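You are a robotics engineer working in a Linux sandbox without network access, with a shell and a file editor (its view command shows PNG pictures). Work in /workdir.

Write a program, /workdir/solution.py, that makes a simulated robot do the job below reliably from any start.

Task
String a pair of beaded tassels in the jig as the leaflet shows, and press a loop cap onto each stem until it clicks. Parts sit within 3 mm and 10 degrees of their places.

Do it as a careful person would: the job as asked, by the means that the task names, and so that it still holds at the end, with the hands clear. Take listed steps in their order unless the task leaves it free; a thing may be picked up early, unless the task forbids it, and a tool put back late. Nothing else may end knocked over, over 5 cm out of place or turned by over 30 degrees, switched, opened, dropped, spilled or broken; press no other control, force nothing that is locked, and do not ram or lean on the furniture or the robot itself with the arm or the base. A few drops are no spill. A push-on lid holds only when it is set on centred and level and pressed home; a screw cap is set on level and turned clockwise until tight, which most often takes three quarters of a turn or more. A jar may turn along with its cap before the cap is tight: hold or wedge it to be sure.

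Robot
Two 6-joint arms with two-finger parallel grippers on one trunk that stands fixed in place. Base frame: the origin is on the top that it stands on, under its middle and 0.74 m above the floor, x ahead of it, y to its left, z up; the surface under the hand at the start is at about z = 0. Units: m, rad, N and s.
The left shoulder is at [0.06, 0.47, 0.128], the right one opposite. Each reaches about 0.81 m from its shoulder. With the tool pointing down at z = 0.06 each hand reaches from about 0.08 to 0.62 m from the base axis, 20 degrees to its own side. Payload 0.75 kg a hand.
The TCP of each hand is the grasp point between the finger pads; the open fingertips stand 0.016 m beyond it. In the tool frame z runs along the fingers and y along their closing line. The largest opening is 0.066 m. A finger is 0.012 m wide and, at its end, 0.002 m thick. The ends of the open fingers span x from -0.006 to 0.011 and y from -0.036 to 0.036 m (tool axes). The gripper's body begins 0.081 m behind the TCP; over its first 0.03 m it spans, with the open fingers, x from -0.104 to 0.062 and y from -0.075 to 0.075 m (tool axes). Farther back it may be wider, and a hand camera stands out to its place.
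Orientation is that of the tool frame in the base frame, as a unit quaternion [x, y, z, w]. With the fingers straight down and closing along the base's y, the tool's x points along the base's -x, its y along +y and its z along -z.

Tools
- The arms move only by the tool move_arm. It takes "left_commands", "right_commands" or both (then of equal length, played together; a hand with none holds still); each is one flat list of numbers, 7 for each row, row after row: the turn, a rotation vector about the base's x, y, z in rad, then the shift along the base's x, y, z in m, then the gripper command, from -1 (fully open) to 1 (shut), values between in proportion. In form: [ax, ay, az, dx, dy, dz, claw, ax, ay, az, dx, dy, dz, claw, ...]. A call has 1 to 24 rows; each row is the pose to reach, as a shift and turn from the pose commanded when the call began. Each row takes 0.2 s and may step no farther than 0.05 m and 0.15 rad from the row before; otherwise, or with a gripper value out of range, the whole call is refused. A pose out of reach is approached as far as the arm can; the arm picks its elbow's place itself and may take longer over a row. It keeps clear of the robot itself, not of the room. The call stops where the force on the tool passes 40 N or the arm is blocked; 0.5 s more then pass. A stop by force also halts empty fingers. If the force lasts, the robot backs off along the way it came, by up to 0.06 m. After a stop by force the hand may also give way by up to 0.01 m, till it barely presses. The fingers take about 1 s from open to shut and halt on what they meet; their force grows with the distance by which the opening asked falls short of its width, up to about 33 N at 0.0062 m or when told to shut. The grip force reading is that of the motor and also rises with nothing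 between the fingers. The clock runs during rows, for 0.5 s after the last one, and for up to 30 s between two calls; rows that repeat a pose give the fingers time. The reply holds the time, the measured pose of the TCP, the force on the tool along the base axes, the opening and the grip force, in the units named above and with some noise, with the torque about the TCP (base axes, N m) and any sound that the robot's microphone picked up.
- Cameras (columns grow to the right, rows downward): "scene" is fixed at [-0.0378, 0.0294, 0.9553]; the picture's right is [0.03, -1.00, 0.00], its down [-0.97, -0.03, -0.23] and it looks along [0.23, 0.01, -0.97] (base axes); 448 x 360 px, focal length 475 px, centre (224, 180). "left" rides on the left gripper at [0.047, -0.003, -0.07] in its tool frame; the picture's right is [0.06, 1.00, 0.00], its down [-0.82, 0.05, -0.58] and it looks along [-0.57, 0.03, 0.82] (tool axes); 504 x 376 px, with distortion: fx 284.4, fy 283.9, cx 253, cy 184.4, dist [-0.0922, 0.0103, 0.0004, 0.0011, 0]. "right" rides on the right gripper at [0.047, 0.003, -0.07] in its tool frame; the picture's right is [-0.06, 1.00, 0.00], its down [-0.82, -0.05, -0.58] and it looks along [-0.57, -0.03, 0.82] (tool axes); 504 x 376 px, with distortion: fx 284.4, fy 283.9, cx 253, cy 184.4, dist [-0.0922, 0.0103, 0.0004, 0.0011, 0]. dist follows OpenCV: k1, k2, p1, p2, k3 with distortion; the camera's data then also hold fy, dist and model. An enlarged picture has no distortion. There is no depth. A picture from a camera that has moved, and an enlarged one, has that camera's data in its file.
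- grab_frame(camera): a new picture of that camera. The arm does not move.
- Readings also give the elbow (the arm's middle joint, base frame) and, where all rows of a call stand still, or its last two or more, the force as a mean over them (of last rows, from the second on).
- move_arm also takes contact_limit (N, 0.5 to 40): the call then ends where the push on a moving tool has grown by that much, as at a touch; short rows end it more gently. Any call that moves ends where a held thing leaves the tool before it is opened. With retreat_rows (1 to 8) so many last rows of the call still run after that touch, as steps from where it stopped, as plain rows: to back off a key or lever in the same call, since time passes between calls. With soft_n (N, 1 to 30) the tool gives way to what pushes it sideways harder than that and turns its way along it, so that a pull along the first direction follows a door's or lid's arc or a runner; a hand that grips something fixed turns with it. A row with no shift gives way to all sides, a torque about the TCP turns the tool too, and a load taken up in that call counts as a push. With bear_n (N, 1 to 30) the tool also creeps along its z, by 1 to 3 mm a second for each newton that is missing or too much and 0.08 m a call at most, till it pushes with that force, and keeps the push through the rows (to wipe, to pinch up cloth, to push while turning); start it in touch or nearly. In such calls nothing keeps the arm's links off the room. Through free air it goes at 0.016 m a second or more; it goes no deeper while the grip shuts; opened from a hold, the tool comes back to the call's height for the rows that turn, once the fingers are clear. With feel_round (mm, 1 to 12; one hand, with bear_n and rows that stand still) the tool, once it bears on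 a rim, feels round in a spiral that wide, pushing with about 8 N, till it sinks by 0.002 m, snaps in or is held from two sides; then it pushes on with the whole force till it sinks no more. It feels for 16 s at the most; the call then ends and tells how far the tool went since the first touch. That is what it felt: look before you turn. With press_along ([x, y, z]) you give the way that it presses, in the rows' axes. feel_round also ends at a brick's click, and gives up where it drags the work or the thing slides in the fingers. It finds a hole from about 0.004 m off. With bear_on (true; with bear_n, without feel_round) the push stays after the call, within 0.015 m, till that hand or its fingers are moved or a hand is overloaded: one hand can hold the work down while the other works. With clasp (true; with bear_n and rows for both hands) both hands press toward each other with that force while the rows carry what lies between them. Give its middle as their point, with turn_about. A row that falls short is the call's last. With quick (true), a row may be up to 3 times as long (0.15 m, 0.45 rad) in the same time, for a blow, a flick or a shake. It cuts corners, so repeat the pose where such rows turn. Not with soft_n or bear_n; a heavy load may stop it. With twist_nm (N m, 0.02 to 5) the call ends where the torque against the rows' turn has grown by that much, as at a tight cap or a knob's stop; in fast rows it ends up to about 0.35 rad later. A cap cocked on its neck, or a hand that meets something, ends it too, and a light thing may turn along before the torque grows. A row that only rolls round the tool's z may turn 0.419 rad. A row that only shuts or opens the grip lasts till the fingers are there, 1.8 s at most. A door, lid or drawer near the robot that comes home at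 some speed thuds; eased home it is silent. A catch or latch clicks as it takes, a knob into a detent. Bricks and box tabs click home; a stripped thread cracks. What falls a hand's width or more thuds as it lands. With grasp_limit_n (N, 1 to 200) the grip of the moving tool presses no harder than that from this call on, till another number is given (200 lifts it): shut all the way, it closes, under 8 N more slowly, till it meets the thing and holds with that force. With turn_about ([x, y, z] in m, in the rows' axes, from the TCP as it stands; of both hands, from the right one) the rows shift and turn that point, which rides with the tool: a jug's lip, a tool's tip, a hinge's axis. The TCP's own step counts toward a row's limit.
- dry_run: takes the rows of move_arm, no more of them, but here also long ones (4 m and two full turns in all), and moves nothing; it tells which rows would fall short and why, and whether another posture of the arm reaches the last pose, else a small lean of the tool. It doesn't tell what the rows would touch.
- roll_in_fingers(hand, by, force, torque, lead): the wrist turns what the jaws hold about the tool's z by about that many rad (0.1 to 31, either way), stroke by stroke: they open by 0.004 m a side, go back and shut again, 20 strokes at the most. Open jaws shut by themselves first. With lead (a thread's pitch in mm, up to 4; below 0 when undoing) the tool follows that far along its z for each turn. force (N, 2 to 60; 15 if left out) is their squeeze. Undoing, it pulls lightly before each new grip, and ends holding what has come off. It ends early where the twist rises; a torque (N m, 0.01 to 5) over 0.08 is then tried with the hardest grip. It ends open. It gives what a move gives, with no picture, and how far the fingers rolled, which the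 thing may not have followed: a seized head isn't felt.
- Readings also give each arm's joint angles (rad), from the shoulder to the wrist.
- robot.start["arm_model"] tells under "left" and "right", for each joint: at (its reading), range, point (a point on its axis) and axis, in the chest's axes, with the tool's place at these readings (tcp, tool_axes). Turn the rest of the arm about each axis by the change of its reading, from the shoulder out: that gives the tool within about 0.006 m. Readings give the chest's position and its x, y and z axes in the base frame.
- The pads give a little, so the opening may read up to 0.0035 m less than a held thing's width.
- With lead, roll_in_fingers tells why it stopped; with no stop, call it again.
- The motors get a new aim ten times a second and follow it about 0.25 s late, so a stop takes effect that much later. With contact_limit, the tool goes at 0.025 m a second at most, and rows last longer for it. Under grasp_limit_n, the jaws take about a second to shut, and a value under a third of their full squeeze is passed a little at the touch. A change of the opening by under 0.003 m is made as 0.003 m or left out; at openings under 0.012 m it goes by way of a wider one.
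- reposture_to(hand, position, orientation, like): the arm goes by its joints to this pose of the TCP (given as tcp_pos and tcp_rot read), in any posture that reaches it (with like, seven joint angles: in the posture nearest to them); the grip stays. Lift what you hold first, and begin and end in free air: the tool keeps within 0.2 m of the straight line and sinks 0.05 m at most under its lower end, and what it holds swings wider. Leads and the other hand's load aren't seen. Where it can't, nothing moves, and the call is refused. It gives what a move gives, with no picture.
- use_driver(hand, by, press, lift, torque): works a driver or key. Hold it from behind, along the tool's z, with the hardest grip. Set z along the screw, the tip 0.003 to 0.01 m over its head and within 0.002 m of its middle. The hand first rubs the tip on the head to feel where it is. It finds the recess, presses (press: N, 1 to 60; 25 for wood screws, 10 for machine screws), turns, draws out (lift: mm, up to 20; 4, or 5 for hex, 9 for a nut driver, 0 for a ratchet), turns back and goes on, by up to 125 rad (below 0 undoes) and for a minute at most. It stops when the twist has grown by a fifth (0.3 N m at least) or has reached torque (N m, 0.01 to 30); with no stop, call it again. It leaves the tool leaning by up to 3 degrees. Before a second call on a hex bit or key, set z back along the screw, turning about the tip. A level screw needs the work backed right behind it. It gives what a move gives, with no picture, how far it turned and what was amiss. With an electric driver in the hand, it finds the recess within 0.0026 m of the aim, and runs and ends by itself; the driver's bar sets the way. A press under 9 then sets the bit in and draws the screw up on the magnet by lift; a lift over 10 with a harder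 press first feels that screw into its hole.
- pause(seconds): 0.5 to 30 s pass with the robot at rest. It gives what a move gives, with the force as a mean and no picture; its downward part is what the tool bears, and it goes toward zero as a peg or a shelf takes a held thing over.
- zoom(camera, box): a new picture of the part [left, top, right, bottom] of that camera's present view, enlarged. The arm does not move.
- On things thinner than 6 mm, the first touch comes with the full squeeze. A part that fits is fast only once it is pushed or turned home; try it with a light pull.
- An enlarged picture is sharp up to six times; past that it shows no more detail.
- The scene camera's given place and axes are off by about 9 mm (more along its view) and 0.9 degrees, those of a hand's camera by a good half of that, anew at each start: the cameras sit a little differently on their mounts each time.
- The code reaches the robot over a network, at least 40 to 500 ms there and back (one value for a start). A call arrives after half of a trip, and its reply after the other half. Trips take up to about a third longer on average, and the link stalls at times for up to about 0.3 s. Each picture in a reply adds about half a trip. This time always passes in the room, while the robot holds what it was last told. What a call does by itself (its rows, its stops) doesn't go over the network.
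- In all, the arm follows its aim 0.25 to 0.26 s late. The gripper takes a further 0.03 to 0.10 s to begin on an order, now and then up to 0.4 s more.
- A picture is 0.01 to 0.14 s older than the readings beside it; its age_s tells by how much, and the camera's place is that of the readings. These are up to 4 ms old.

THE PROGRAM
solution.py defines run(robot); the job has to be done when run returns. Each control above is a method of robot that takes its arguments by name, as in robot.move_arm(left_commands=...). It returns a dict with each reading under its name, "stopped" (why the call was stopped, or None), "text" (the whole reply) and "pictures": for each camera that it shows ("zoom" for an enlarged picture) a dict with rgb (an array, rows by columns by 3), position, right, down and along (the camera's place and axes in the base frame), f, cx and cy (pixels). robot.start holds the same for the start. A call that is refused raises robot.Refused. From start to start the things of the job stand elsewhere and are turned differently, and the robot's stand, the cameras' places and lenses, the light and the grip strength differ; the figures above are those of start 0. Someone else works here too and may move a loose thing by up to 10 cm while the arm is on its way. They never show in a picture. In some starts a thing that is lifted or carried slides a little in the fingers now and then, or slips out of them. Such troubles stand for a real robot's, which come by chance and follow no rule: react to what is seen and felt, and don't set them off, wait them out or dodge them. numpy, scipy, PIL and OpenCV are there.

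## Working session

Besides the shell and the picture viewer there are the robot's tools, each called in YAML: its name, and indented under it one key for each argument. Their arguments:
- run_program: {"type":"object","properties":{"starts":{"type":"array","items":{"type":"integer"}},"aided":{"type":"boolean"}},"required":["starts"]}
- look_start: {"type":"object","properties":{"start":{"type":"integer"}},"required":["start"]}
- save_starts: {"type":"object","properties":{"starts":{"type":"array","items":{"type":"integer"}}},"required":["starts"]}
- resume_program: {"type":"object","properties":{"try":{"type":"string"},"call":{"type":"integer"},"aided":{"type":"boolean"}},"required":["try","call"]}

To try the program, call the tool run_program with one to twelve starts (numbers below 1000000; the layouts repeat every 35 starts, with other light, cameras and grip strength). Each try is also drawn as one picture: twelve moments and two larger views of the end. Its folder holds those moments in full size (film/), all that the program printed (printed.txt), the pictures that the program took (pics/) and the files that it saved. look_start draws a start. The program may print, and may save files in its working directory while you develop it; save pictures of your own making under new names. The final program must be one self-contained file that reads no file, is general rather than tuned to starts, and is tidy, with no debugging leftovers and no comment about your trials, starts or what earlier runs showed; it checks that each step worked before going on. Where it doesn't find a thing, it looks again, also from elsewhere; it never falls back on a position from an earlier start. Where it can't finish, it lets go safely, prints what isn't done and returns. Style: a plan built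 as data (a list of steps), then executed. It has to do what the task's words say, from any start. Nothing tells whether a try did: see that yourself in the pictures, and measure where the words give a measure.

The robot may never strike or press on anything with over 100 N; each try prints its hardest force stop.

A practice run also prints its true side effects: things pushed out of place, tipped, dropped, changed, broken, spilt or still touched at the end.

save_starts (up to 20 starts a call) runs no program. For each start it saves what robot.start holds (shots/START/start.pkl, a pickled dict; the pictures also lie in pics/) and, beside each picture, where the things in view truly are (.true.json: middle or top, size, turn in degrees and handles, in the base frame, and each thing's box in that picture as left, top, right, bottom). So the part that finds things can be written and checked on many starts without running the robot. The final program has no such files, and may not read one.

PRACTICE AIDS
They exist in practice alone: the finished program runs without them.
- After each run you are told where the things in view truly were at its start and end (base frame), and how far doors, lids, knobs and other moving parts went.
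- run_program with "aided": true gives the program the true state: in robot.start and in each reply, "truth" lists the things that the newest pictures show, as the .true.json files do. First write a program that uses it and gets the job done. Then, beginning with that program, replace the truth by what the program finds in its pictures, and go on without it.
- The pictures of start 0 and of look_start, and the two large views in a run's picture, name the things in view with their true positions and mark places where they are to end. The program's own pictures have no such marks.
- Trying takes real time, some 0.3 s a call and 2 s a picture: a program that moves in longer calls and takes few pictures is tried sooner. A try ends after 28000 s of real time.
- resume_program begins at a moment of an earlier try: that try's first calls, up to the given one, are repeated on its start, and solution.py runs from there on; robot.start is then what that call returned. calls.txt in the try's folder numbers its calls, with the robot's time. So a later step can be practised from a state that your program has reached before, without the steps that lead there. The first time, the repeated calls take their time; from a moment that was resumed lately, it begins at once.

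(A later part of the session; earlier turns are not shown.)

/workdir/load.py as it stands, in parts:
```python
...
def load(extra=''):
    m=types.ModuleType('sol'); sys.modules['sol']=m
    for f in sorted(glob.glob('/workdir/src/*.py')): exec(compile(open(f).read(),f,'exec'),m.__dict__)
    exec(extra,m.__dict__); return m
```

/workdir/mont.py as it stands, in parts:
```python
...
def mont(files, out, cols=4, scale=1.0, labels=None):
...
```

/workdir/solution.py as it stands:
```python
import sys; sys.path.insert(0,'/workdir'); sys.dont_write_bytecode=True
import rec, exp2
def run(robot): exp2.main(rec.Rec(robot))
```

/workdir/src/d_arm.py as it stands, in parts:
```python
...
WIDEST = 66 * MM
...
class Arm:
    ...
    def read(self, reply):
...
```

```bash
cd /workdir; ls -la . src runs; cat src/a_base.py src/b_kin.py
```

```text
.:
total 112
drwxr-xr-x  9 agent agent 4096 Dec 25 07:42 .
drwxr-xr-x 22 root  root  4096 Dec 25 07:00 ..
drwxr-xr-x  2 agent agent 4096 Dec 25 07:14 __pycache__
-rw-r--r--  1 agent agent  482 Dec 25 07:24 an.py
-rw-r--r--  1 agent agent 2555 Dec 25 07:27 an2.py
-rw-r--r--  1 agent agent 1356 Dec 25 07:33 an3.py
-rw-r--r--  1 agent agent 2048 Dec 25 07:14 dev.py
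-rw-r--r--  1 agent agent 3085 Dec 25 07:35 exp1.py
-rw-r--r--  1 agent agent 2202 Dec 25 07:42 exp2.py
-rw-r--r--  1 agent agent 1471 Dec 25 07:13 kin.py
-rw-r--r--  1 agent agent  234 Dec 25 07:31 load.py
-rw-r--r--  1 agent agent  160 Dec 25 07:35 mk.sh
-rw-r--r--  1 agent agent  774 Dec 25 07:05 mont.py
-rw-r--r--  1 agent agent 3599 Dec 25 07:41 opt_survey.py
drwxr-xr-x  2 agent agent 4096 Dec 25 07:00 pics
-rw-r--r--  1 agent agent 1227 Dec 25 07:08 plot_lay.py
-rw-r--r--  1 agent agent 1657 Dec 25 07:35 rec.py
drwxr-xr-x 12 agent agent 4096 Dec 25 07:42 runs
-rw-r--r--  1 agent agent 5430 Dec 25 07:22 sfm.py
drwxr-xr-x 37 agent agent 4096 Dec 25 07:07 shots
-rw-r--r--  1 agent agent  131 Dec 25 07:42 solution.py
drwxr-xr-x  2 agent agent 4096 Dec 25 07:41 src
drwxr-xr-x  3 agent agent 4096 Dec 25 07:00 start0
-rw-r--r--  1 agent agent 1580 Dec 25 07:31 t_cal.py
-rw-r--r--  1 agent agent 1460 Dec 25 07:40 t_grip.py
-rw-r--r--  1 agent agent  891 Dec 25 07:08 tab.py
drwxr-xr-x  2 agent agent 4096 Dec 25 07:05 tmp

runs:
total 48
drwxr-xr-x 12 agent agent 4096 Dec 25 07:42 .
drwxr-xr-x  9 agent agent 4096 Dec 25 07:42 ..
drwxr-xr-x  3 agent agent 4096 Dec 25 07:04 002_start1
drwxr-xr-x  4 agent agent 4096 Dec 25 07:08 004_start8
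drwxr-xr-x  4 agent agent 4096 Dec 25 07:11 005_start0
drwxr-xr-x  4 agent agent 4096 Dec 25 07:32 006_start0
drwxr-xr-x  4 agent agent 4096 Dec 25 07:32 006_start8
drwxr-xr-x  4 agent agent 4096 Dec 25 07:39 007_start2
drwxr-xr-x  4 agent agent 4096 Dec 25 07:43 008_start1
drwxr-xr-x  4 agent agent 4096 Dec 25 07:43 008_start15
drwxr-xr-x  4 agent agent 4096 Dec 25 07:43 008_start22
drwxr-xr-x  4 agent agent 4096 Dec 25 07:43 008_start3

src:
total 36
drwxr-xr-x 2 agent agent 4096 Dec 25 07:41 .
drwxr-xr-x 9 agent agent 4096 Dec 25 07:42 ..
-rw-r--r-- 1 agent agent 1742 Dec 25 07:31 a_base.py
-rw-r--r-- 1 agent agent 6405 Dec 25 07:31 b_kin.py
-rw-r--r-- 1 agent agent  951 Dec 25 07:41 b_zfinger.py
-rw-r--r-- 1 agent agent 6087 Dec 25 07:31 c_cal.py
-rw-r--r-- 1 agent agent 4088 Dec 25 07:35 d_arm.py
"""Strings a pair of beaded tassels in the jig and presses a loop cap onto each stem."""
import itertools
from collections import namedtuple

import cv2
import numpy as np
from scipy import ndimage
from scipy.spatial.transform import Rotation

MM = 0.001
DEG = np.pi / 180
UP = np.array([0.0, 0.0, 1.0])
HANDS = ("left", "right")


class Trouble(Exception):
    """A step did not go as it should."""


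# ---------------------------------------------------------------- geometry

def unit(v):
    v = np.asarray(v, float)
    return v / np.maximum(np.linalg.norm(v, axis=-1, keepdims=True), 1e-12)


def norm(v):
    return np.linalg.norm(v, axis=-1)


def turn(vector):
    """Rotation matrix of a rotation vector."""
    return cv2.Rodrigues(np.asarray(vector, float))[0]


def turn_of(matrix):
    """Rotation vector of a rotation matrix."""
    return Rotation.from_matrix(matrix).as_rotvec()


def angle_between(a, b):
    return np.arccos(np.clip(unit(a) @ unit(b), -1, 1))


def across(axis):
    """Two unit vectors square to an axis and to each other."""
    u = unit(np.cross(axis, [1.0, 0, 0] if abs(axis[0]) < 0.8 else [0, 1.0, 0]))
    return u, np.cross(axis, u)


def heading(angle):
    return np.array([np.cos(angle), np.sin(angle), 0.0])


def tool_axes(yaw, pitch=0.0, roll=0.0):
    """Fingers down, camera looking toward yaw; a positive pitch lifts the camera's side."""
    return turn(UP * yaw) @ turn([0, pitch, 0]) @ turn([roll, 0, 0]) @ np.diag([-1.0, 1, -1])


def meeting_point(origins, directions):
    """The point nearest to a bundle of rays."""
    off = np.eye(3) - directions[:, :, None] * directions[:, None, :]
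    return np.linalg.solve(off.sum(0) + 1e-9 * np.eye(3), np.einsum("nij,nj->i", off, origins))


# ---------------------------------------------------------------- arm model

JOINTS = [0, 1, 3, 4, 5, 6]
# Errors of an arm's readings: joint zeros, base turn and shift, camera turn and shift, wrist sag.
ERROR_SPREAD = np.array([0.01, 0.01, 0.01, 0.04, 0.04, 0.04] + [0.008] * 3 + [0.005] * 3
                        + [0.007] * 3 + [0.004] * 3 + [0.004] * 2)


class Kinematics:
    """One arm: where its motors say it is, and where that truly is."""

    def __init__(self, start, hand):
        model = start["arm_model"][hand]
        chest, chest_axes = np.array(start["chest position"]), np.array(start["chest axes"]).T
        self.at = np.array(model["at"])[JOINTS]
        self.limits = np.array(model["range"])[JOINTS]
        self.points = np.array(model["point"])[JOINTS] @ chest_axes.T + chest
        self.axes = unit(np.array(model["axis"])[JOINTS] @ chest_axes.T)
        self.tcp = chest_axes @ model["tcp"] + chest
        self.tool = Rotation.from_matrix(chest_axes @ np.array(model["tool_axes"]).T).as_matrix()
        self.shoulder = self.points[1]
        position, axes = camera_pose(start["pictures"][hand])
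        self.mount = self.tool.T @ (position - self.tcp), self.tool.T @ axes
        self.errors = np.zeros(len(ERROR_SPREAD))

    def chain(self, q):
        """TCP, tool axes, and a point on and the direction of each joint's axis."""
        rotation, shift = np.eye(3), np.zeros(3)
        points, axes = np.empty((6, 3)), np.empty((6, 3))
        for i in range(6):
            points[i], axes[i] = rotation @ self.points[i] + shift, rotation @ self.axes[i]
            rotation = rotation @ turn(self.axes[i] * (q[i] - self.at[i]))
            shift = points[i] - rotation @ self.points[i]
        return rotation @ self.tcp + shift, rotation @ self.tool, points, axes

    def wrist_load(self, q):
        """How much of the hand's weight the forearm roll and the wrist pitch bear, -1 to 1."""
        _, tool, _, axes = self.chain(q)
        return axes[3:5] @ [-tool[1, 2], tool[0, 2], 0]

    def true_chain(self, q):
        actual = q + self.errors[:6]
        actual[3:5] += self.errors[18:20] * self.wrist_load(q)
        tcp, tool, points, axes = self.chain(actual)
        lean = turn(self.errors[6:9])
        shift = self.shoulder + self.errors[9:12] - lean @ self.shoulder
        return lean @ tcp + shift, lean @ tool, points @ lean.T + shift, axes @ lean.T

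    def solve(self, position, axes, seed, true=True):
        """Joint readings near seed that put the tool at a pose; None where there are none."""
        q = np.array(seed, float)
        for _ in range(40):
            tcp, tool, points, joints = self.true_chain(q) if true else self.chain(q)
            error = np.r_[position - tcp, 0.2 * turn_of(axes @ tool.T)]
            if norm(error) < 2e-5:
                return q
            jacobian = np.vstack([np.cross(joints, tcp - points).T, 0.2 * joints.T])
            step = np.linalg.solve(jacobian.T @ jacobian + 1e-6 * np.eye(6), jacobian.T @ error)
            q += step * min(1.0, 0.4 / np.abs(step).max())
        return None

    def camera_in_tool(self):
        return self.mount[0] + self.errors[15:18], turn(self.errors[12:15]) @ self.mount[1]

    def camera(self, q):
        tcp, tool = self.true_chain(q)[:2]
        position, axes = self.camera_in_tool()
        return tcp + tool @ position, tool @ axes

    def camera_twists(self, q):
        """Turn and shift of the camera for a unit of each error."""
        _, tool, points, axes = self.true_chain(q)
        position, none, each = self.camera(q)[0], np.zeros((3, 3)), np.eye(3)
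        by_joint = np.c_[axes, np.cross(axes, position - points)]
        return np.vstack([by_joint, np.c_[each, np.cross(each, position - self.shoulder)],
                          np.c_[none, each], np.c_[tool.T, none], np.c_[none, tool.T],
                          by_joint[3:5] * self.wrist_load(q)[:, None]])


def camera_pose(picture):
    axes = np.c_[picture["right"], picture["down"], picture["along"]]
    return np.array(picture["position"], float), Rotation.from_matrix(axes).as_matrix()


class View:
    """A picture of a hand's camera, free of distortion, with the camera's true pose."""

    def __init__(self, picture, kinematics, seed, opening):
        self.kinematics, self.opening = kinematics, opening
        self.rgb, self.f = np.ascontiguousarray(picture["rgb"]), float(picture["f"])
        self.centre = np.array([picture["cx"], picture["cy"]]) - 0.5
        self.size = np.array(self.rgb.shape[1::-1])
        if picture.get("dist") is not None:
            plain = np.array([[self.f, 0, self.centre[0]], [0, self.f, self.centre[1]], [0, 0, 1]])
            lens = plain.copy()
            lens[1, 1] = picture.get("fy", self.f)
            maps = cv2.initUndistortRectifyMap(lens, np.array(picture["dist"], float), None, plain,
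                                               self.rgb.shape[1::-1], cv2.CV_32FC1)
            self.rgb = cv2.remap(self.rgb, *maps, cv2.INTER_CUBIC, borderMode=cv2.BORDER_REPLICATE)
        position, axes = camera_pose(picture)
        tool = axes @ kinematics.mount[1].T
        q = kinematics.solve(position - tool @ kinematics.mount[0], tool, seed, true=False)
        self.q = np.array(seed) if q is None else q
        self.place()

    def place(self):
        self.position, self.axes = self.kinematics.camera(self.q)
        self.tcp, self.tool = self.kinematics.true_chain(self.q)[:2]

    def depth(self, points):
        return (points - self.position) @ self.axes[:, 2]

    def pixels(self, points):
        local = (points - self.position) @ self.axes
        return self.centre + self.f * local[..., :2] / np.maximum(local[..., 2:], 1e-3)

    def rays(self, pixels):
        flat = (np.asarray(pixels, float) - self.centre) / self.f
        return unit(np.concatenate([flat, np.ones_like(flat[..., :1])], -1) @ self.axes.T)

    def at_height(self, pixels, z):
        rays = self.rays(pixels)
        return self.position + rays * (z - self.position[2]) / np.minimum(rays[..., 2:], -1e-3)

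    def shift_rates(self, points):
        """Pixels that each point moves for a unit of shift along x, y and z."""
        local = (points - self.position) @ self.axes
        rates = self.axes.T[:2] - local[:, :2, None] / local[:, 2:, None] * self.axes[:, 2]
        return rates * self.f / local[:, 2:, None]
```

```bash
cd /workdir; cat src/b_zfinger.py src/c_cal.py src/d_arm.py; cat exp2.py rec.py load.py mk.sh
```

```text
# ---------------------------------------------------------------- the fingers in the pictures

# Corners of a finger in the tool's axes; y counts outward from half the opening.
FINGER = np.array([(-1, 0, 16), (9, 0, 16), (-1, 1.5, 16), (9, 1.5, 16), (-29, 6, -50), (22, 5, -40),
                   (-26, 26, -42), (19, 23, -32), (30, 6, -50), (30, 28, -50), (-29, 28, -55)]) * MM


def finger_points(corners, side, opening):
    return (corners + [0, opening / 2, 0]) * [1, side, 1]


def finger_mask(view, margin):
    """True where a finger hides the picture."""
    mask = np.zeros(view.rgb.shape[:2], np.uint8)
    for side in (-1, 1):
        corners = view.pixels(view.tcp + finger_points(FINGER, side, view.opening) @ view.tool.T)
        hull = cv2.convexHull(np.round(corners).astype(np.int32))
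        cv2.fillConvexPoly(mask, hull, 1)
        cv2.polylines(mask, [hull], True, 1, 1 + int(2 * margin * view.f / 0.09))
    return mask > 0


# ---------------------------------------------------------------- calibration

def picture_features(view):
    grey = cv2.cvtColor(view.rgb, cv2.COLOR_RGB2GRAY)
    clear = (~finger_mask(view, 5 * MM)).astype(np.uint8)
    sift = cv2.SIFT_create(700, contrastThreshold=0.015, enable_precise_upscale=True)
    keys, codes = sift.detectAndCompute(grey, clear)
    if len(keys) < 2:
        return np.zeros((0, 2)), np.zeros((0, 128), np.float32)
    return np.array([key.pt for key in keys]), np.sqrt(codes / codes.sum(1, keepdims=True))


def matched_features(views):
    """Rows of: first view, its feature, second view, its feature. Also each view's features."""
    features = [picture_features(view) for view in views]
    matches = []
    for i, j in itertools.combinations(range(len(views)), 2):
        likeness = features[i][1] @ features[j][1].T
        if min(likeness.shape) < 2:
            continue
        best, top = likeness.argmax(1), np.partition(likeness, -2, axis=1)
        mutual = likeness.argmax(0)[best] == np.arange(len(best))
        matches += [(i, k, j, best[k])
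                    for k in np.flatnonzero(mutual & (1 - top[:, -1] < 0.6 * (1 - top[:, -2])))]
    return np.array(matches), [spots for spots, _ in features]


def feature_tracks(matches, spots):
    """Joins matches into tracks; gives the track, the view and the pixel of each sighting."""
    group = {}
    for i, a, j, b in matches:
        joined = group.get((i, a), {(i, a)}) | group.get((j, b), {(j, b)})
        if len({view for view, _ in joined}) == len(joined):
            group.update(dict.fromkeys(joined, joined))
    tracks = {id(members): members for members in group.values()}.values()
    rows = np.array([(n, i, *spots[i][k]) for n, track in enumerate(tracks) for i, k in track])
    return rows[:, 0].astype(int), rows[:, 1].astype(int), rows[:, 2:]


def sum_by(index, values, count):
    total = np.zeros((count,) + values.shape[1:])
    np.add.at(total, index, values)
    return total


def adjust(arms, views, track, seen_in, pixel, tolerance, fingertips):
    """One step of bundle adjustment over the errors of both arms.

    Returns the points and the misfit of each sighting in pixels, both before the step."""
    count, size = track.max() + 1, len(ERROR_SPREAD)
    members = [np.flatnonzero(seen_in == i) for i in range(len(views))]
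    rays, origins = np.zeros((len(track), 3)), np.zeros((len(track), 3))
    for view, rows in zip(views, members):
        rays[rows], origins[rows] = view.rays(pixel[rows]), view.position
    off = np.eye(3) - rays[:, :, None] * rays[:, None, :]
    points = np.linalg.solve(sum_by(track, off, count) + 1e-9 * np.eye(3),
                             sum_by(track, off @ origins[..., None], count))[..., 0]
    misfit, by_point = np.zeros((len(track), 2)), np.zeros((len(track), 2, 3))
    by_error = np.zeros((len(track), 2, 2 * size))
    for view, rows in zip(views, members):
        seen = points[track[rows]]
        ahead = (view.depth(seen) > 0.1) & (view.depth(seen) < 1.0)
        misfit[rows] = np.where(ahead[:, None], view.pixels(seen) - pixel[rows], 1e3)
        by_point[rows] = view.shift_rates(seen) * ahead[:, None, None]
        twists = view.kinematics.camera_twists(view.q)
        motion = np.cross(twists[:, :3], (seen - view.position)[:, None]) + twists[:, 3:]
        first = arms.index(view.kinematics) * size
        by_error[rows, :, first:first + size] = -by_point[rows] @ motion.transpose(0, 2, 1)
    worst = np.zeros(count)
    np.maximum.at(worst, track, norm(misfit))
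    weight = (1 / (1 + (worst[track] / tolerance) ** 2) / max(0.5, tolerance / 2))[:, None, None]
    by_point, by_error = by_point * weight, by_error * weight
    weighted, transposed = misfit[..., None] * weight, by_point.transpose(0, 2, 1)
    loose = np.linalg.inv(sum_by(track, transposed @ by_point, count) + np.eye(3))
    by_error -= by_point @ (loose @ sum_by(track, transposed @ by_error, count))[track]
    rows, values = [by_error.reshape(-1, 2 * size)], [weighted.ravel()]
    for n, arm in enumerate(arms):
        block = np.eye(2 * size)[n * size:(n + 1) * size]
        rows.append(block / ERROR_SPREAD[:, None])
        values.append(arm.errors / ERROR_SPREAD)
    for view, in_tool, found in fingertips:
        tip = (view.tcp + view.tool @ in_tool)[None]
        twists = view.kinematics.camera_twists(view.q)[12:18]
        motion = np.cross(twists[:, :3], tip - view.position) + twists[:, 3:]
        first, sure = arms.index(view.kinematics) * size + 12, 4 * 284 / view.f
        rows.append(np.zeros((2, 2 * size)))
        rows[-1][:, first:first + 6] = -sure * view.shift_rates(tip)[0] @ motion.T
        values.append(sure * (view.pixels(tip)[0] - found))
    rows, values = np.vstack(rows), np.concatenate(values)
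    step = np.linalg.solve(rows.T @ rows, -rows.T @ values)
    for n, arm in enumerate(arms):
        arm.errors += step[n * size:(n + 1) * size]
    for view in {*views, *(view for view, _, _ in fingertips)}:
        view.place()
    return points, norm(misfit)


def calibrate(arms, views, fingertips=()):
    """Finds the errors of the arms' readings from features that several views share.

    Returns the features' places and how many sightings of each arm agree with the result."""
    matches, spots = matched_features(views)
    track, seen_in = np.repeat(np.arange(len(matches)), 2), matches[:, [0, 2]].ravel()
    pixel = np.array([spots[i][k] for i, k in matches.reshape(-1, 2)])
    for tolerance in (20, 12, 8, 5, 3, 2, 1.5, 1):
        _, misfit = adjust(arms, views, track, seen_in, pixel, tolerance, fingertips)
    track, seen_in, pixel = feature_tracks(matches[misfit.reshape(-1, 2).max(1) < 1.5], spots)
    for tolerance in (2, 1, 0.8, 0.8, 0.8):
        points, misfit = adjust(arms, views, track, seen_in, pixel, tolerance, fingertips)
    good = misfit < 1
    agreeing = [sum(good[seen_in == i].sum() for i, view in enumerate(views) if view.kinematics is arm)
                for arm in arms]
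    return points[np.bincount(track, good) >= 3], agreeing


# ---------------------------------------------------------------- arm control

WIDEST = 66 * MM
FRICTION_BAND = np.array([0.012, 0.026, 0.026, 0.03, 0.018, 0.022])


class Arm:
    """Moves one arm by its joints and takes its camera's pictures."""

    def __init__(self, robot, hand):
        self.robot, self.hand = robot, hand
        self.side = 1 if hand == "left" else -1
        self.kinematics = Kinematics(robot.start, hand)
        self.read(robot.start)
        self.aim = self.q.copy()
        self.jaws = WIDEST

    def read(self, reply):
        self.reply = reply
        coarse = np.array(reply[f"{self.hand}_joint angles"])[JOINTS]
        axes = Rotation.from_quat(reply[f"{self.hand}_tcp_rot"]).as_matrix()
        fine = self.kinematics.solve(reply[f"{self.hand}_tcp_pos"], axes, coarse, true=False)
        self.q = coarse if fine is None or np.abs(fine - coarse).max() > 0.03 else fine
        self.opening = reply[f"{self.hand}_opening"]
        self.force = np.array(reply[f"{self.hand}_contact_force"])

    def pose(self):
        return self.kinematics.true_chain(self.q)[:2]

    def paced(self, route, pace=1.0):
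        """Joint angles, row by row, from the present aim through the route's postures."""
        posts = np.array([self.aim, *route])
        cost = [0.0]
        for a, b in zip(posts, posts[1:]):
            poses = [self.kinematics.chain(a + (b - a) * k / 4)[:2] for k in range(5)]
            cost.append(cost[-1] + 1e-6 + 4 * max(
                max(norm(n[0] - p[0]) / 0.046, norm(turn_of(n[1] @ p[1].T)) / 0.14, np.abs(b - a).max() / 0.9)
                for p, n in zip(poses, poses[1:])))
        count = int(np.ceil(cost[-1] / pace + 0.6))
        marks = cost[-1] * np.minimum(np.arange(1, count + 1) / (count - 0.6), 1)
        return list(np.array([np.interp(marks, cost, joint) for joint in posts.T]).T)

    def commands(self, rows):
        position, axes = self.kinematics.chain(self.aim)[:2]
        claw = float(np.clip(1 - 2 * self.jaws / WIDEST, -1, 1))
        poses = [self.kinematics.chain(q)[:2] for q in rows]
        return [float(v) for p, r in poses for v in (*turn_of(r @ axes.T), *(p - position), claw)]

    def play(self, rows, **options):
        return play_together({self: rows}, **options)

    def move(self, route, pace=1.0, **options):
        return self.play(self.paced(route, pace), **options)

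    def set_jaws(self, width, **options):
        self.jaws = width
        return self.play([self.aim], **options)

    def settle(self, goal, onward, tolerance=0.5 * MM, tries=4):
        """Comes to rest at goal, every joint arriving in the sense in which it is to go on."""
        back = np.where(onward >= 0, 1, -1) * FRICTION_BAND
        target = self.kinematics.true_chain(goal)[0]
        for _ in range(tries):
            aim = self.aim + goal - self.q
            self.play(self.paced([aim - back]) + [aim - back * share for share in (1, 0.6, 0.25, 0)])
            if norm(self.pose()[0] - target) < tolerance:
                break

    def look(self, box=None):
        if box is None:
            picture = self.robot.grab_frame(camera=self.hand)["pictures"][self.hand]
        else:
            picture = self.robot.zoom(camera=self.hand, box=[int(v) for v in box])["pictures"]["zoom"]
        return View(picture, self.kinematics, self.q, self.opening)


def play_together(rows, **options):
    """Plays rows of joint angles on one arm or both; returns the last reply."""
    count = max(map(len, rows.values()))
    rows = {arm: list(own) + [own[-1]] * (count - len(own)) for arm, own in rows.items()}
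    for first in range(0, count, 24):
        batch = {arm: own[first:first + 24] for arm, own in rows.items()}
        lists = {f"{arm.hand}_commands": arm.commands(own) for arm, own in batch.items()}
        reply = next(iter(rows)).robot.move_arm(**lists, **options)
        for arm, own in batch.items():
            arm.read(reply)
            arm.aim = arm.q.copy() if reply["stopped"] else np.array(own[-1])
        if reply["stopped"]:
            break
    return reply
from load import load
S=load(); from sol import *
import pickle
np.set_printoptions(precision=2,suppress=True,linewidth=220)
SURVEY=[(0.23,0.14,0.24,70,35,5),(0.22,0.36,0.24,60,35,-25),(0.14,0.22,0.24,20,30,0),(0.14,0.16,0.22,-20,-15,-10),(0.33,0.18,0.24,-40,-5,-5),(0.22,0.25,0.22,-50,-35,0),(0.19,0.36,0.24,-60,5,0),(0.31,0.35,0.24,-80,25,10),(0.33,0.22,0.24,-100,30,20),(0.25,0.38,0.24,-130,35,0),(0.23,0.15,0.24,-170,35,10),(0.24,0.24,0.24,-190,30,0)]
def ik(a,p,R,seed=None):
    q=a.kinematics.solve(np.array(p),R,a.aim if seed is None else seed); assert q is not None; return q
def goto(A,ps):
    x,y,z,yaw,pitch,roll=ps
    play_together({a:a.paced([ik(a,[x,y*a.side,z],tool_axes(yaw*DEG*a.side,pitch*DEG,roll*DEG*a.side))]) for a in A})
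def survey(A):
    views=[]
    goto(A,(0.25,0.22,0.26,0,0,0))
    for ps in SURVEY:
        goto(A,ps); views+=[a.look() for a in A]
    P,ag=calibrate([a.kinematics for a in A],views); print('cal',len(P),ag)
    return views,P
def main(robot):
    A=L,R=[Arm(robot,h) for h in HANDS]
    views,P=survey(A); truth={}; shots=[]
    def note(r):
        for t in r.get('truth',[]): truth[t['name'],tuple(t['centre'])]=t
    for a in A: note(robot.grab_frame(camera=a.hand))
    note(robot.start)
    for ps in [(0.24,0.24,0.22,-190,30,0),(0.26,0.2,0.21,-100,20,0),(0.19,0.33,0.22,-60,5,0),(0.16,0.24,0.22,10,30,0)]:
        goto(A,ps)
        for a in A:
            v=a.look(); note(robot.last); m=finger_mask(v,2*MM)
            for t in list(truth.values()):
                c=np.array(t['centre']); u=v.pixels(c)
                if 'leaflet' in t['name'] or (c[1]*a.side<0 and 'jig' not in t['name']) or (u<20).any() or (u>v.size-20).any() or m[int(u[1]),int(u[0])]: continue
                w=42 if t['size'][2]<0.03 else 110
                shots.append((t,a.look([u[0]-w,u[1]-w*.75,u[0]+w,u[1]+w*.75]),a.hand))
    goto(A,(0.14,0.14,0.22,0,25,0)); fing=[]
    for j in (WIDEST,0.035,0.012):
        for a in A: a.jaws=j
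        play_together({a:[a.aim] for a in A})
        for a in A:
            v=a.look([140,70,360,200] if j>0.05 else [180,100,320,190]); fing.append((a.hand,v))
    pickle.dump((views,P,truth,shots,fing),open('data.pkl','wb'))
"""development only: records calls for replay"""
import pickle,cv2,numpy as np,time
def pack(r):
    r=dict(r)
    if 'pictures' in r: r['pictures']={k:{**v,'rgb':cv2.imencode('.png',v['rgb'],[cv2.IMWRITE_PNG_COMPRESSION,1])[1]} for k,v in r['pictures'].items()}
    return r
def unpack(r):
    r=dict(r)
    if 'pictures' in r: r['pictures']={k:{**v,'rgb':cv2.imdecode(v['rgb'],1)} for k,v in r['pictures'].items()}
    return r
class Rec:
    def __init__(s,robot):
        s._r=robot; s.start=robot.start; s.Refused=robot.Refused; s.f=open('log.pkl','wb'); s.n=0; s.clock=0; s.truth={}; s.put(('start',{},pack(robot.start)))
    def put(s,x): pickle.dump(x,s.f); s.f.flush()
    def __getattr__(s,name):
        def call(**kw):
            try: r=getattr(s._r,name)(**kw)
            except s.Refused as e:
                s.put((name,kw,{'refused':str(e)})); raise
            s.n+=1; s.clock=r.get('clock',s.clock); s.last=r; s.put((name,kw,pack(r))); return r
        return call
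def read(run):
    out=[]; f=open(run+'/log.pkl','rb')
    while True:
        try: out.append(pickle.load(f))
        except Exception: return out
class End(BaseException): pass
class Replay:
    class Refused(Exception): pass
    def __init__(s,run): s.L=read(run); s.start=unpack(s.L[0][2]); s.i=0; s.n=0; s.clock=0
    def __getattr__(s,name):
        def call(**kw):
            s.i+=1
            if s.i>=len(s.L) or s.L[s.i][0]!=name: raise End(f'replay ends at {s.i}: {name}')
            r=s.L[s.i][2]
            if 'refused' in r: raise s.Refused(r['refused'])
            s.n+=1; s.clock=r.get('clock',s.clock); s.last=r; return unpack(r)
        return call
import glob,sys,types
def load(extra=''):
    m=types.ModuleType('sol'); sys.modules['sol']=m
    for f in sorted(glob.glob('/workdir/src/*.py')): exec(compile(open(f).read(),f,'exec'),m.__dict__)
    exec(extra,m.__dict__); return m
cat > /workdir/solution.py <<F
import sys; sys.path.insert(0,'/workdir'); sys.dont_write_bytecode=True
import rec, $1
def run(robot): $1.main(rec.Rec(robot))
F
```

```bash
cd /workdir; python3 - <<'E'
import re
s=open('src/d_arm.py').read()
s=s.replace('''            picture = self.robot.zoom(camera=self.hand, box=[int(v) for v in box])["pictures"]["zoom"]
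''','''            box = np.reshape(box, (2, 2))
            span = np.minimum(box[1] - box[0], self.picture_size)
            corner = np.clip(box[0], 0, self.picture_size - span)
            box = [int(v) for v in (*corner, *(corner + span))]
            picture = self.robot.zoom(camera=self.hand, box=box)["pictures"]["zoom"]
''')
s=s.replace('''        self.jaws = WIDEST

''','''        self.jaws = WIDEST
        self.picture_size = np.array(robot.start["pictures"][hand]["rgb"].shape[1::-1])

''',1)
open('src/d_arm.py','w').write(s)
E
cat mont.py; cat tab.py; sh mk.sh exp2
```

```text
import sys, cv2, numpy as np
def mont(files, out, cols=4, scale=1.0, labels=None):
    ims=[cv2.imread(f) if isinstance(f,str) else f for f in files]
    h=max(i.shape[0] for i in ims); w=max(i.shape[1] for i in ims)
    rows=(len(ims)+cols-1)//cols
    M=np.zeros((rows*h,cols*w,3),np.uint8)
    for k,i in enumerate(ims):
        r,c=divmod(k,cols); M[r*h:r*h+i.shape[0],c*w:c*w+i.shape[1]]=i
        if labels: cv2.putText(M,str(labels[k]),(c*w+4,r*h+18),0,0.55,(0,255,255),1,cv2.LINE_AA)
    if scale!=1: M=cv2.resize(M,None,fx=scale,fy=scale,interpolation=cv2.INTER_AREA if scale<1 else cv2.INTER_CUBIC)
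    cv2.imwrite(out,M)
if __name__=='__main__':
    mont(sys.argv[4:],sys.argv[1],int(sys.argv[2]),float(sys.argv[3]),[f.split('/')[-1][:-4] for f in sys.argv[4:]])
import json,glob,collections,numpy as np
allp=collections.defaultdict(list)
L={}
for i in range(35):
    seen={}
    for c in ('scene','left','right'):
        for x in json.load(open(f'shots/{i}/pics/000_{c}.true.json'))['things']:
            seen[(x['name'],tuple(x['centre']))]=x
    L[i]=list(seen.values())
    for x in L[i]: allp[x['name']].append((i,x))
if __name__=='__main__':
  for n,v in allp.items():
    c=np.array([x['centre'] for i,x in v])
    print(n,len(v),v[0][1]['size'],'x',c[:,0].min(),c[:,0].max(),'y',c[:,1].min(),c[:,1].max(), 'absy min',abs(c[:,1]).min())
    print('   ',sorted(collections.Counter((x['tilt'],x['centre'][2]) for i,x in v).items()))
  print([(i,len(L[i])) for i in L])
  for i in L:
    j=[x for x in L[i] if x['name']=='tassel jig'][0]
    print(i,j['centre'][:2],j['yaw'],[(x['centre'][:2],x['tilt']) for x in L[i] if x['name']=='pink tassel'])
```

run_program:
  starts: [1,15]
  aided: true

```text
start 1: the program ran to its end; ended at 77 s after 123 calls; force stops 0; side effects: none; picture: runs/009_start1/film.png
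truly, at the start (base frame, m): tassel jig middle [0.235, 0.021, 0.021], turned 56.0 degrees; pink tassel middle [0.309, 0.311, 0.09], turned 90.0 degrees; brass bell cap middle [0.253, 0.311, 0.016], turned 90.0 degrees; pink silk ball middle [0.325, 0.267, 0.02], turned 60.0 degrees; green drum bead middle [0.272, 0.147, 0.011], turned 76.0 degrees; stone spacer middle [0.343, 0.173, 0.008], turned -79.0 degrees; pink tassel middle [0.309, -0.231, 0.09], turned 90.0 degrees; brass bell cap middle [0.229, -0.266, 0.013], turned -156.0 degrees; pink silk ball middle [0.197, -0.175, 0.02], turned 90.0 degrees; stone spacer middle [0.197, -0.119, 0.013], turned 90.0 degrees; green drum bead middle [0.353, -0.102, 0.01], turned 89.0 degrees; stone spacer middle [0.179, -0.245, 0.013], turned 117.0 degrees; pearl bead middle [0.146, -0.129, 0.008], turned 13.0 degrees; brass loop cap middle [0.214, 0.178, 0.015], turned 69.0 degrees; brass loop cap middle [0.253, -0.175, 0.02], turned 90.0 degrees; blue silk ball middle [0.253, 0.199, 0.02], turned 90.0 degrees
truly, at the end (base frame, m): tassel jig middle [0.235, 0.021, 0.021], turned 56.0 degrees; pink tassel middle [0.309, 0.311, 0.09], turned 90.0 degrees; brass bell cap middle [0.253, 0.311, 0.016], turned 90.0 degrees; pink silk ball middle [0.325, 0.267, 0.02], turned 60.0 degrees; stone spacer middle [0.118, 0.296, 0.005], turned 100.0 degrees; green drum bead middle [0.272, 0.147, 0.011], turned 76.0 degrees; stone spacer middle [0.343, 0.173, 0.008], turned -79.0 degrees; pearl bead middle [0.07, 0.269, 0.007], turned 0.0 degrees; pink tassel middle [0.309, -0.231, 0.09], turned 90.0 degrees; brass bell cap middle [0.229, -0.266, 0.013], turned -156.0 degrees; pink silk ball middle [0.197, -0.175, 0.02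], turned 90.0 degrees; stone spacer middle [0.197, -0.119, 0.013], turned 90.0 degrees; green drum bead middle [0.353, -0.102, 0.01], turned 89.0 degrees; stone spacer middle [0.179, -0.245, 0.013], turned 117.0 degrees; pearl bead middle [0.146, -0.129, 0.008], turned 13.0 degrees; brass loop cap middle [0.214, 0.178, 0.015], turned 69.0 degrees
cal 494 [np.int64(1868), np.int64(1604)]

start 15: the program ran to its end; ended at 62 s after 99 calls; force stops 0; side effects: none; picture: runs/009_start15/film.png
truly, at the start (base frame, m): tassel jig middle [0.249, 0.102, 0.021], turned 38.0 degrees; pink tassel middle [0.359, 0.361, 0.09], turned 90.0 degrees; brass bell cap middle [0.283, 0.36, 0.016], turned -99.0 degrees; pink silk ball middle [0.373, 0.314, 0.02], turned 42.0 degrees; stone spacer middle [0.294, 0.321, 0.013], turned -177.0 degrees; green drum bead middle [0.26, 0.288, 0.019], turned -105.0 degrees; stone spacer middle [0.393, 0.243, 0.008], turned 97.0 degrees; pearl bead middle [0.172, 0.353, 0.007], turned 176.0 degrees; pink tassel middle [0.36, -0.183, 0.09], turned 90.0 degrees; brass bell cap middle [0.291, -0.216, 0.013], turned 122.0 degrees; pink silk ball middle [0.248, -0.127, 0.02], turned 90.0 degrees; stone spacer middle [0.248, -0.071, 0.013], turned 90.0 degrees; green drum bead middle [0.42, -0.075, 0.011], turned -63.0 degrees; stone spacer middle [0.347, -0.057, 0.013], turned 114.0 degrees; pearl bead middle [0.227, -0.227, 0.008], turned 147.0 degrees; brass loop cap middle [0.202, 0.371, 0.007], turned 138.0 degrees
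truly, at the end (base frame, m): tassel jig middle [0.249, 0.102, 0.021], turned 38.0 degrees; pink tassel middle [0.359, 0.361, 0.09], turned 90.0 degrees; brass bell cap middle [0.283, 0.36, 0.016], turned -99.0 degrees; pink silk ball middle [0.373, 0.314, 0.02], turned 42.0 degrees; stone spacer middle [0.294, 0.321, 0.013], turned -177.0 degrees; green drum bead middle [0.26, 0.288, 0.019], turned -105.0 degrees; stone spacer middle [0.393, 0.243, 0.008], turned 97.0 degrees; pearl bead middle [0.172, 0.353, 0.007], turned 176.0 degrees; pink tassel middle [0.36, -0.183, 0.09], turned 90.0 degrees; brass bell cap middle [0.291, -0.216, 0.013], turned 122.0 degrees; pink silk ball middle [0.248, -0.127, 0.02], turned 90.0 degrees; green drum bead middle [0.42, -0.075, 0.011], turned -63.0 degrees; stone spacer middle [0.347, -0.057, 0.013], turned 114.0 degrees; brass loop cap middle [0.202, 0.371, 0.007], turned 138.0 degrees; brass loop cap middle [0.297, -0.157, 0.015], turned -98.0 degrees; red drum bead middle [0.304, -0.071, 0.019], turned 90.0 degrees
cal 301 [np.int64(1343), np.int64(1056)]
```

```bash
cd /workdir; cat > t_shots.py <<'E'
import sys,pickle,cv2,numpy as np
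from load import load
S=load()
from mont import mont
ims=[];lab=[]
for r in sys.argv[2:]:
    views,P,truth,shots,fing=pickle.load(open(f'runs/{r}/data.pkl','rb'))
    for t,v,h in shots:
        if sys.argv[1] in t['name']:
            ims.append(cv2.resize(v.rgb[...,::-1],(400,300),interpolation=cv2.INTER_AREA)); lab.append(f"{t['name'][-10:]} {t['tilt']} {v.rgb.shape[1]}")
print(len(ims))
mont(ims[:20],'tmp/m.png',4,1,lab)
E
python3 t_shots.py 'loop' 009_start1 009_start15; cp tmp/m.png tmp/m1.png; python3 t_shots.py 'spacer' 009_start1 009_start15; cp tmp/m.png tmp/m2.png
```

```text
10
25
```

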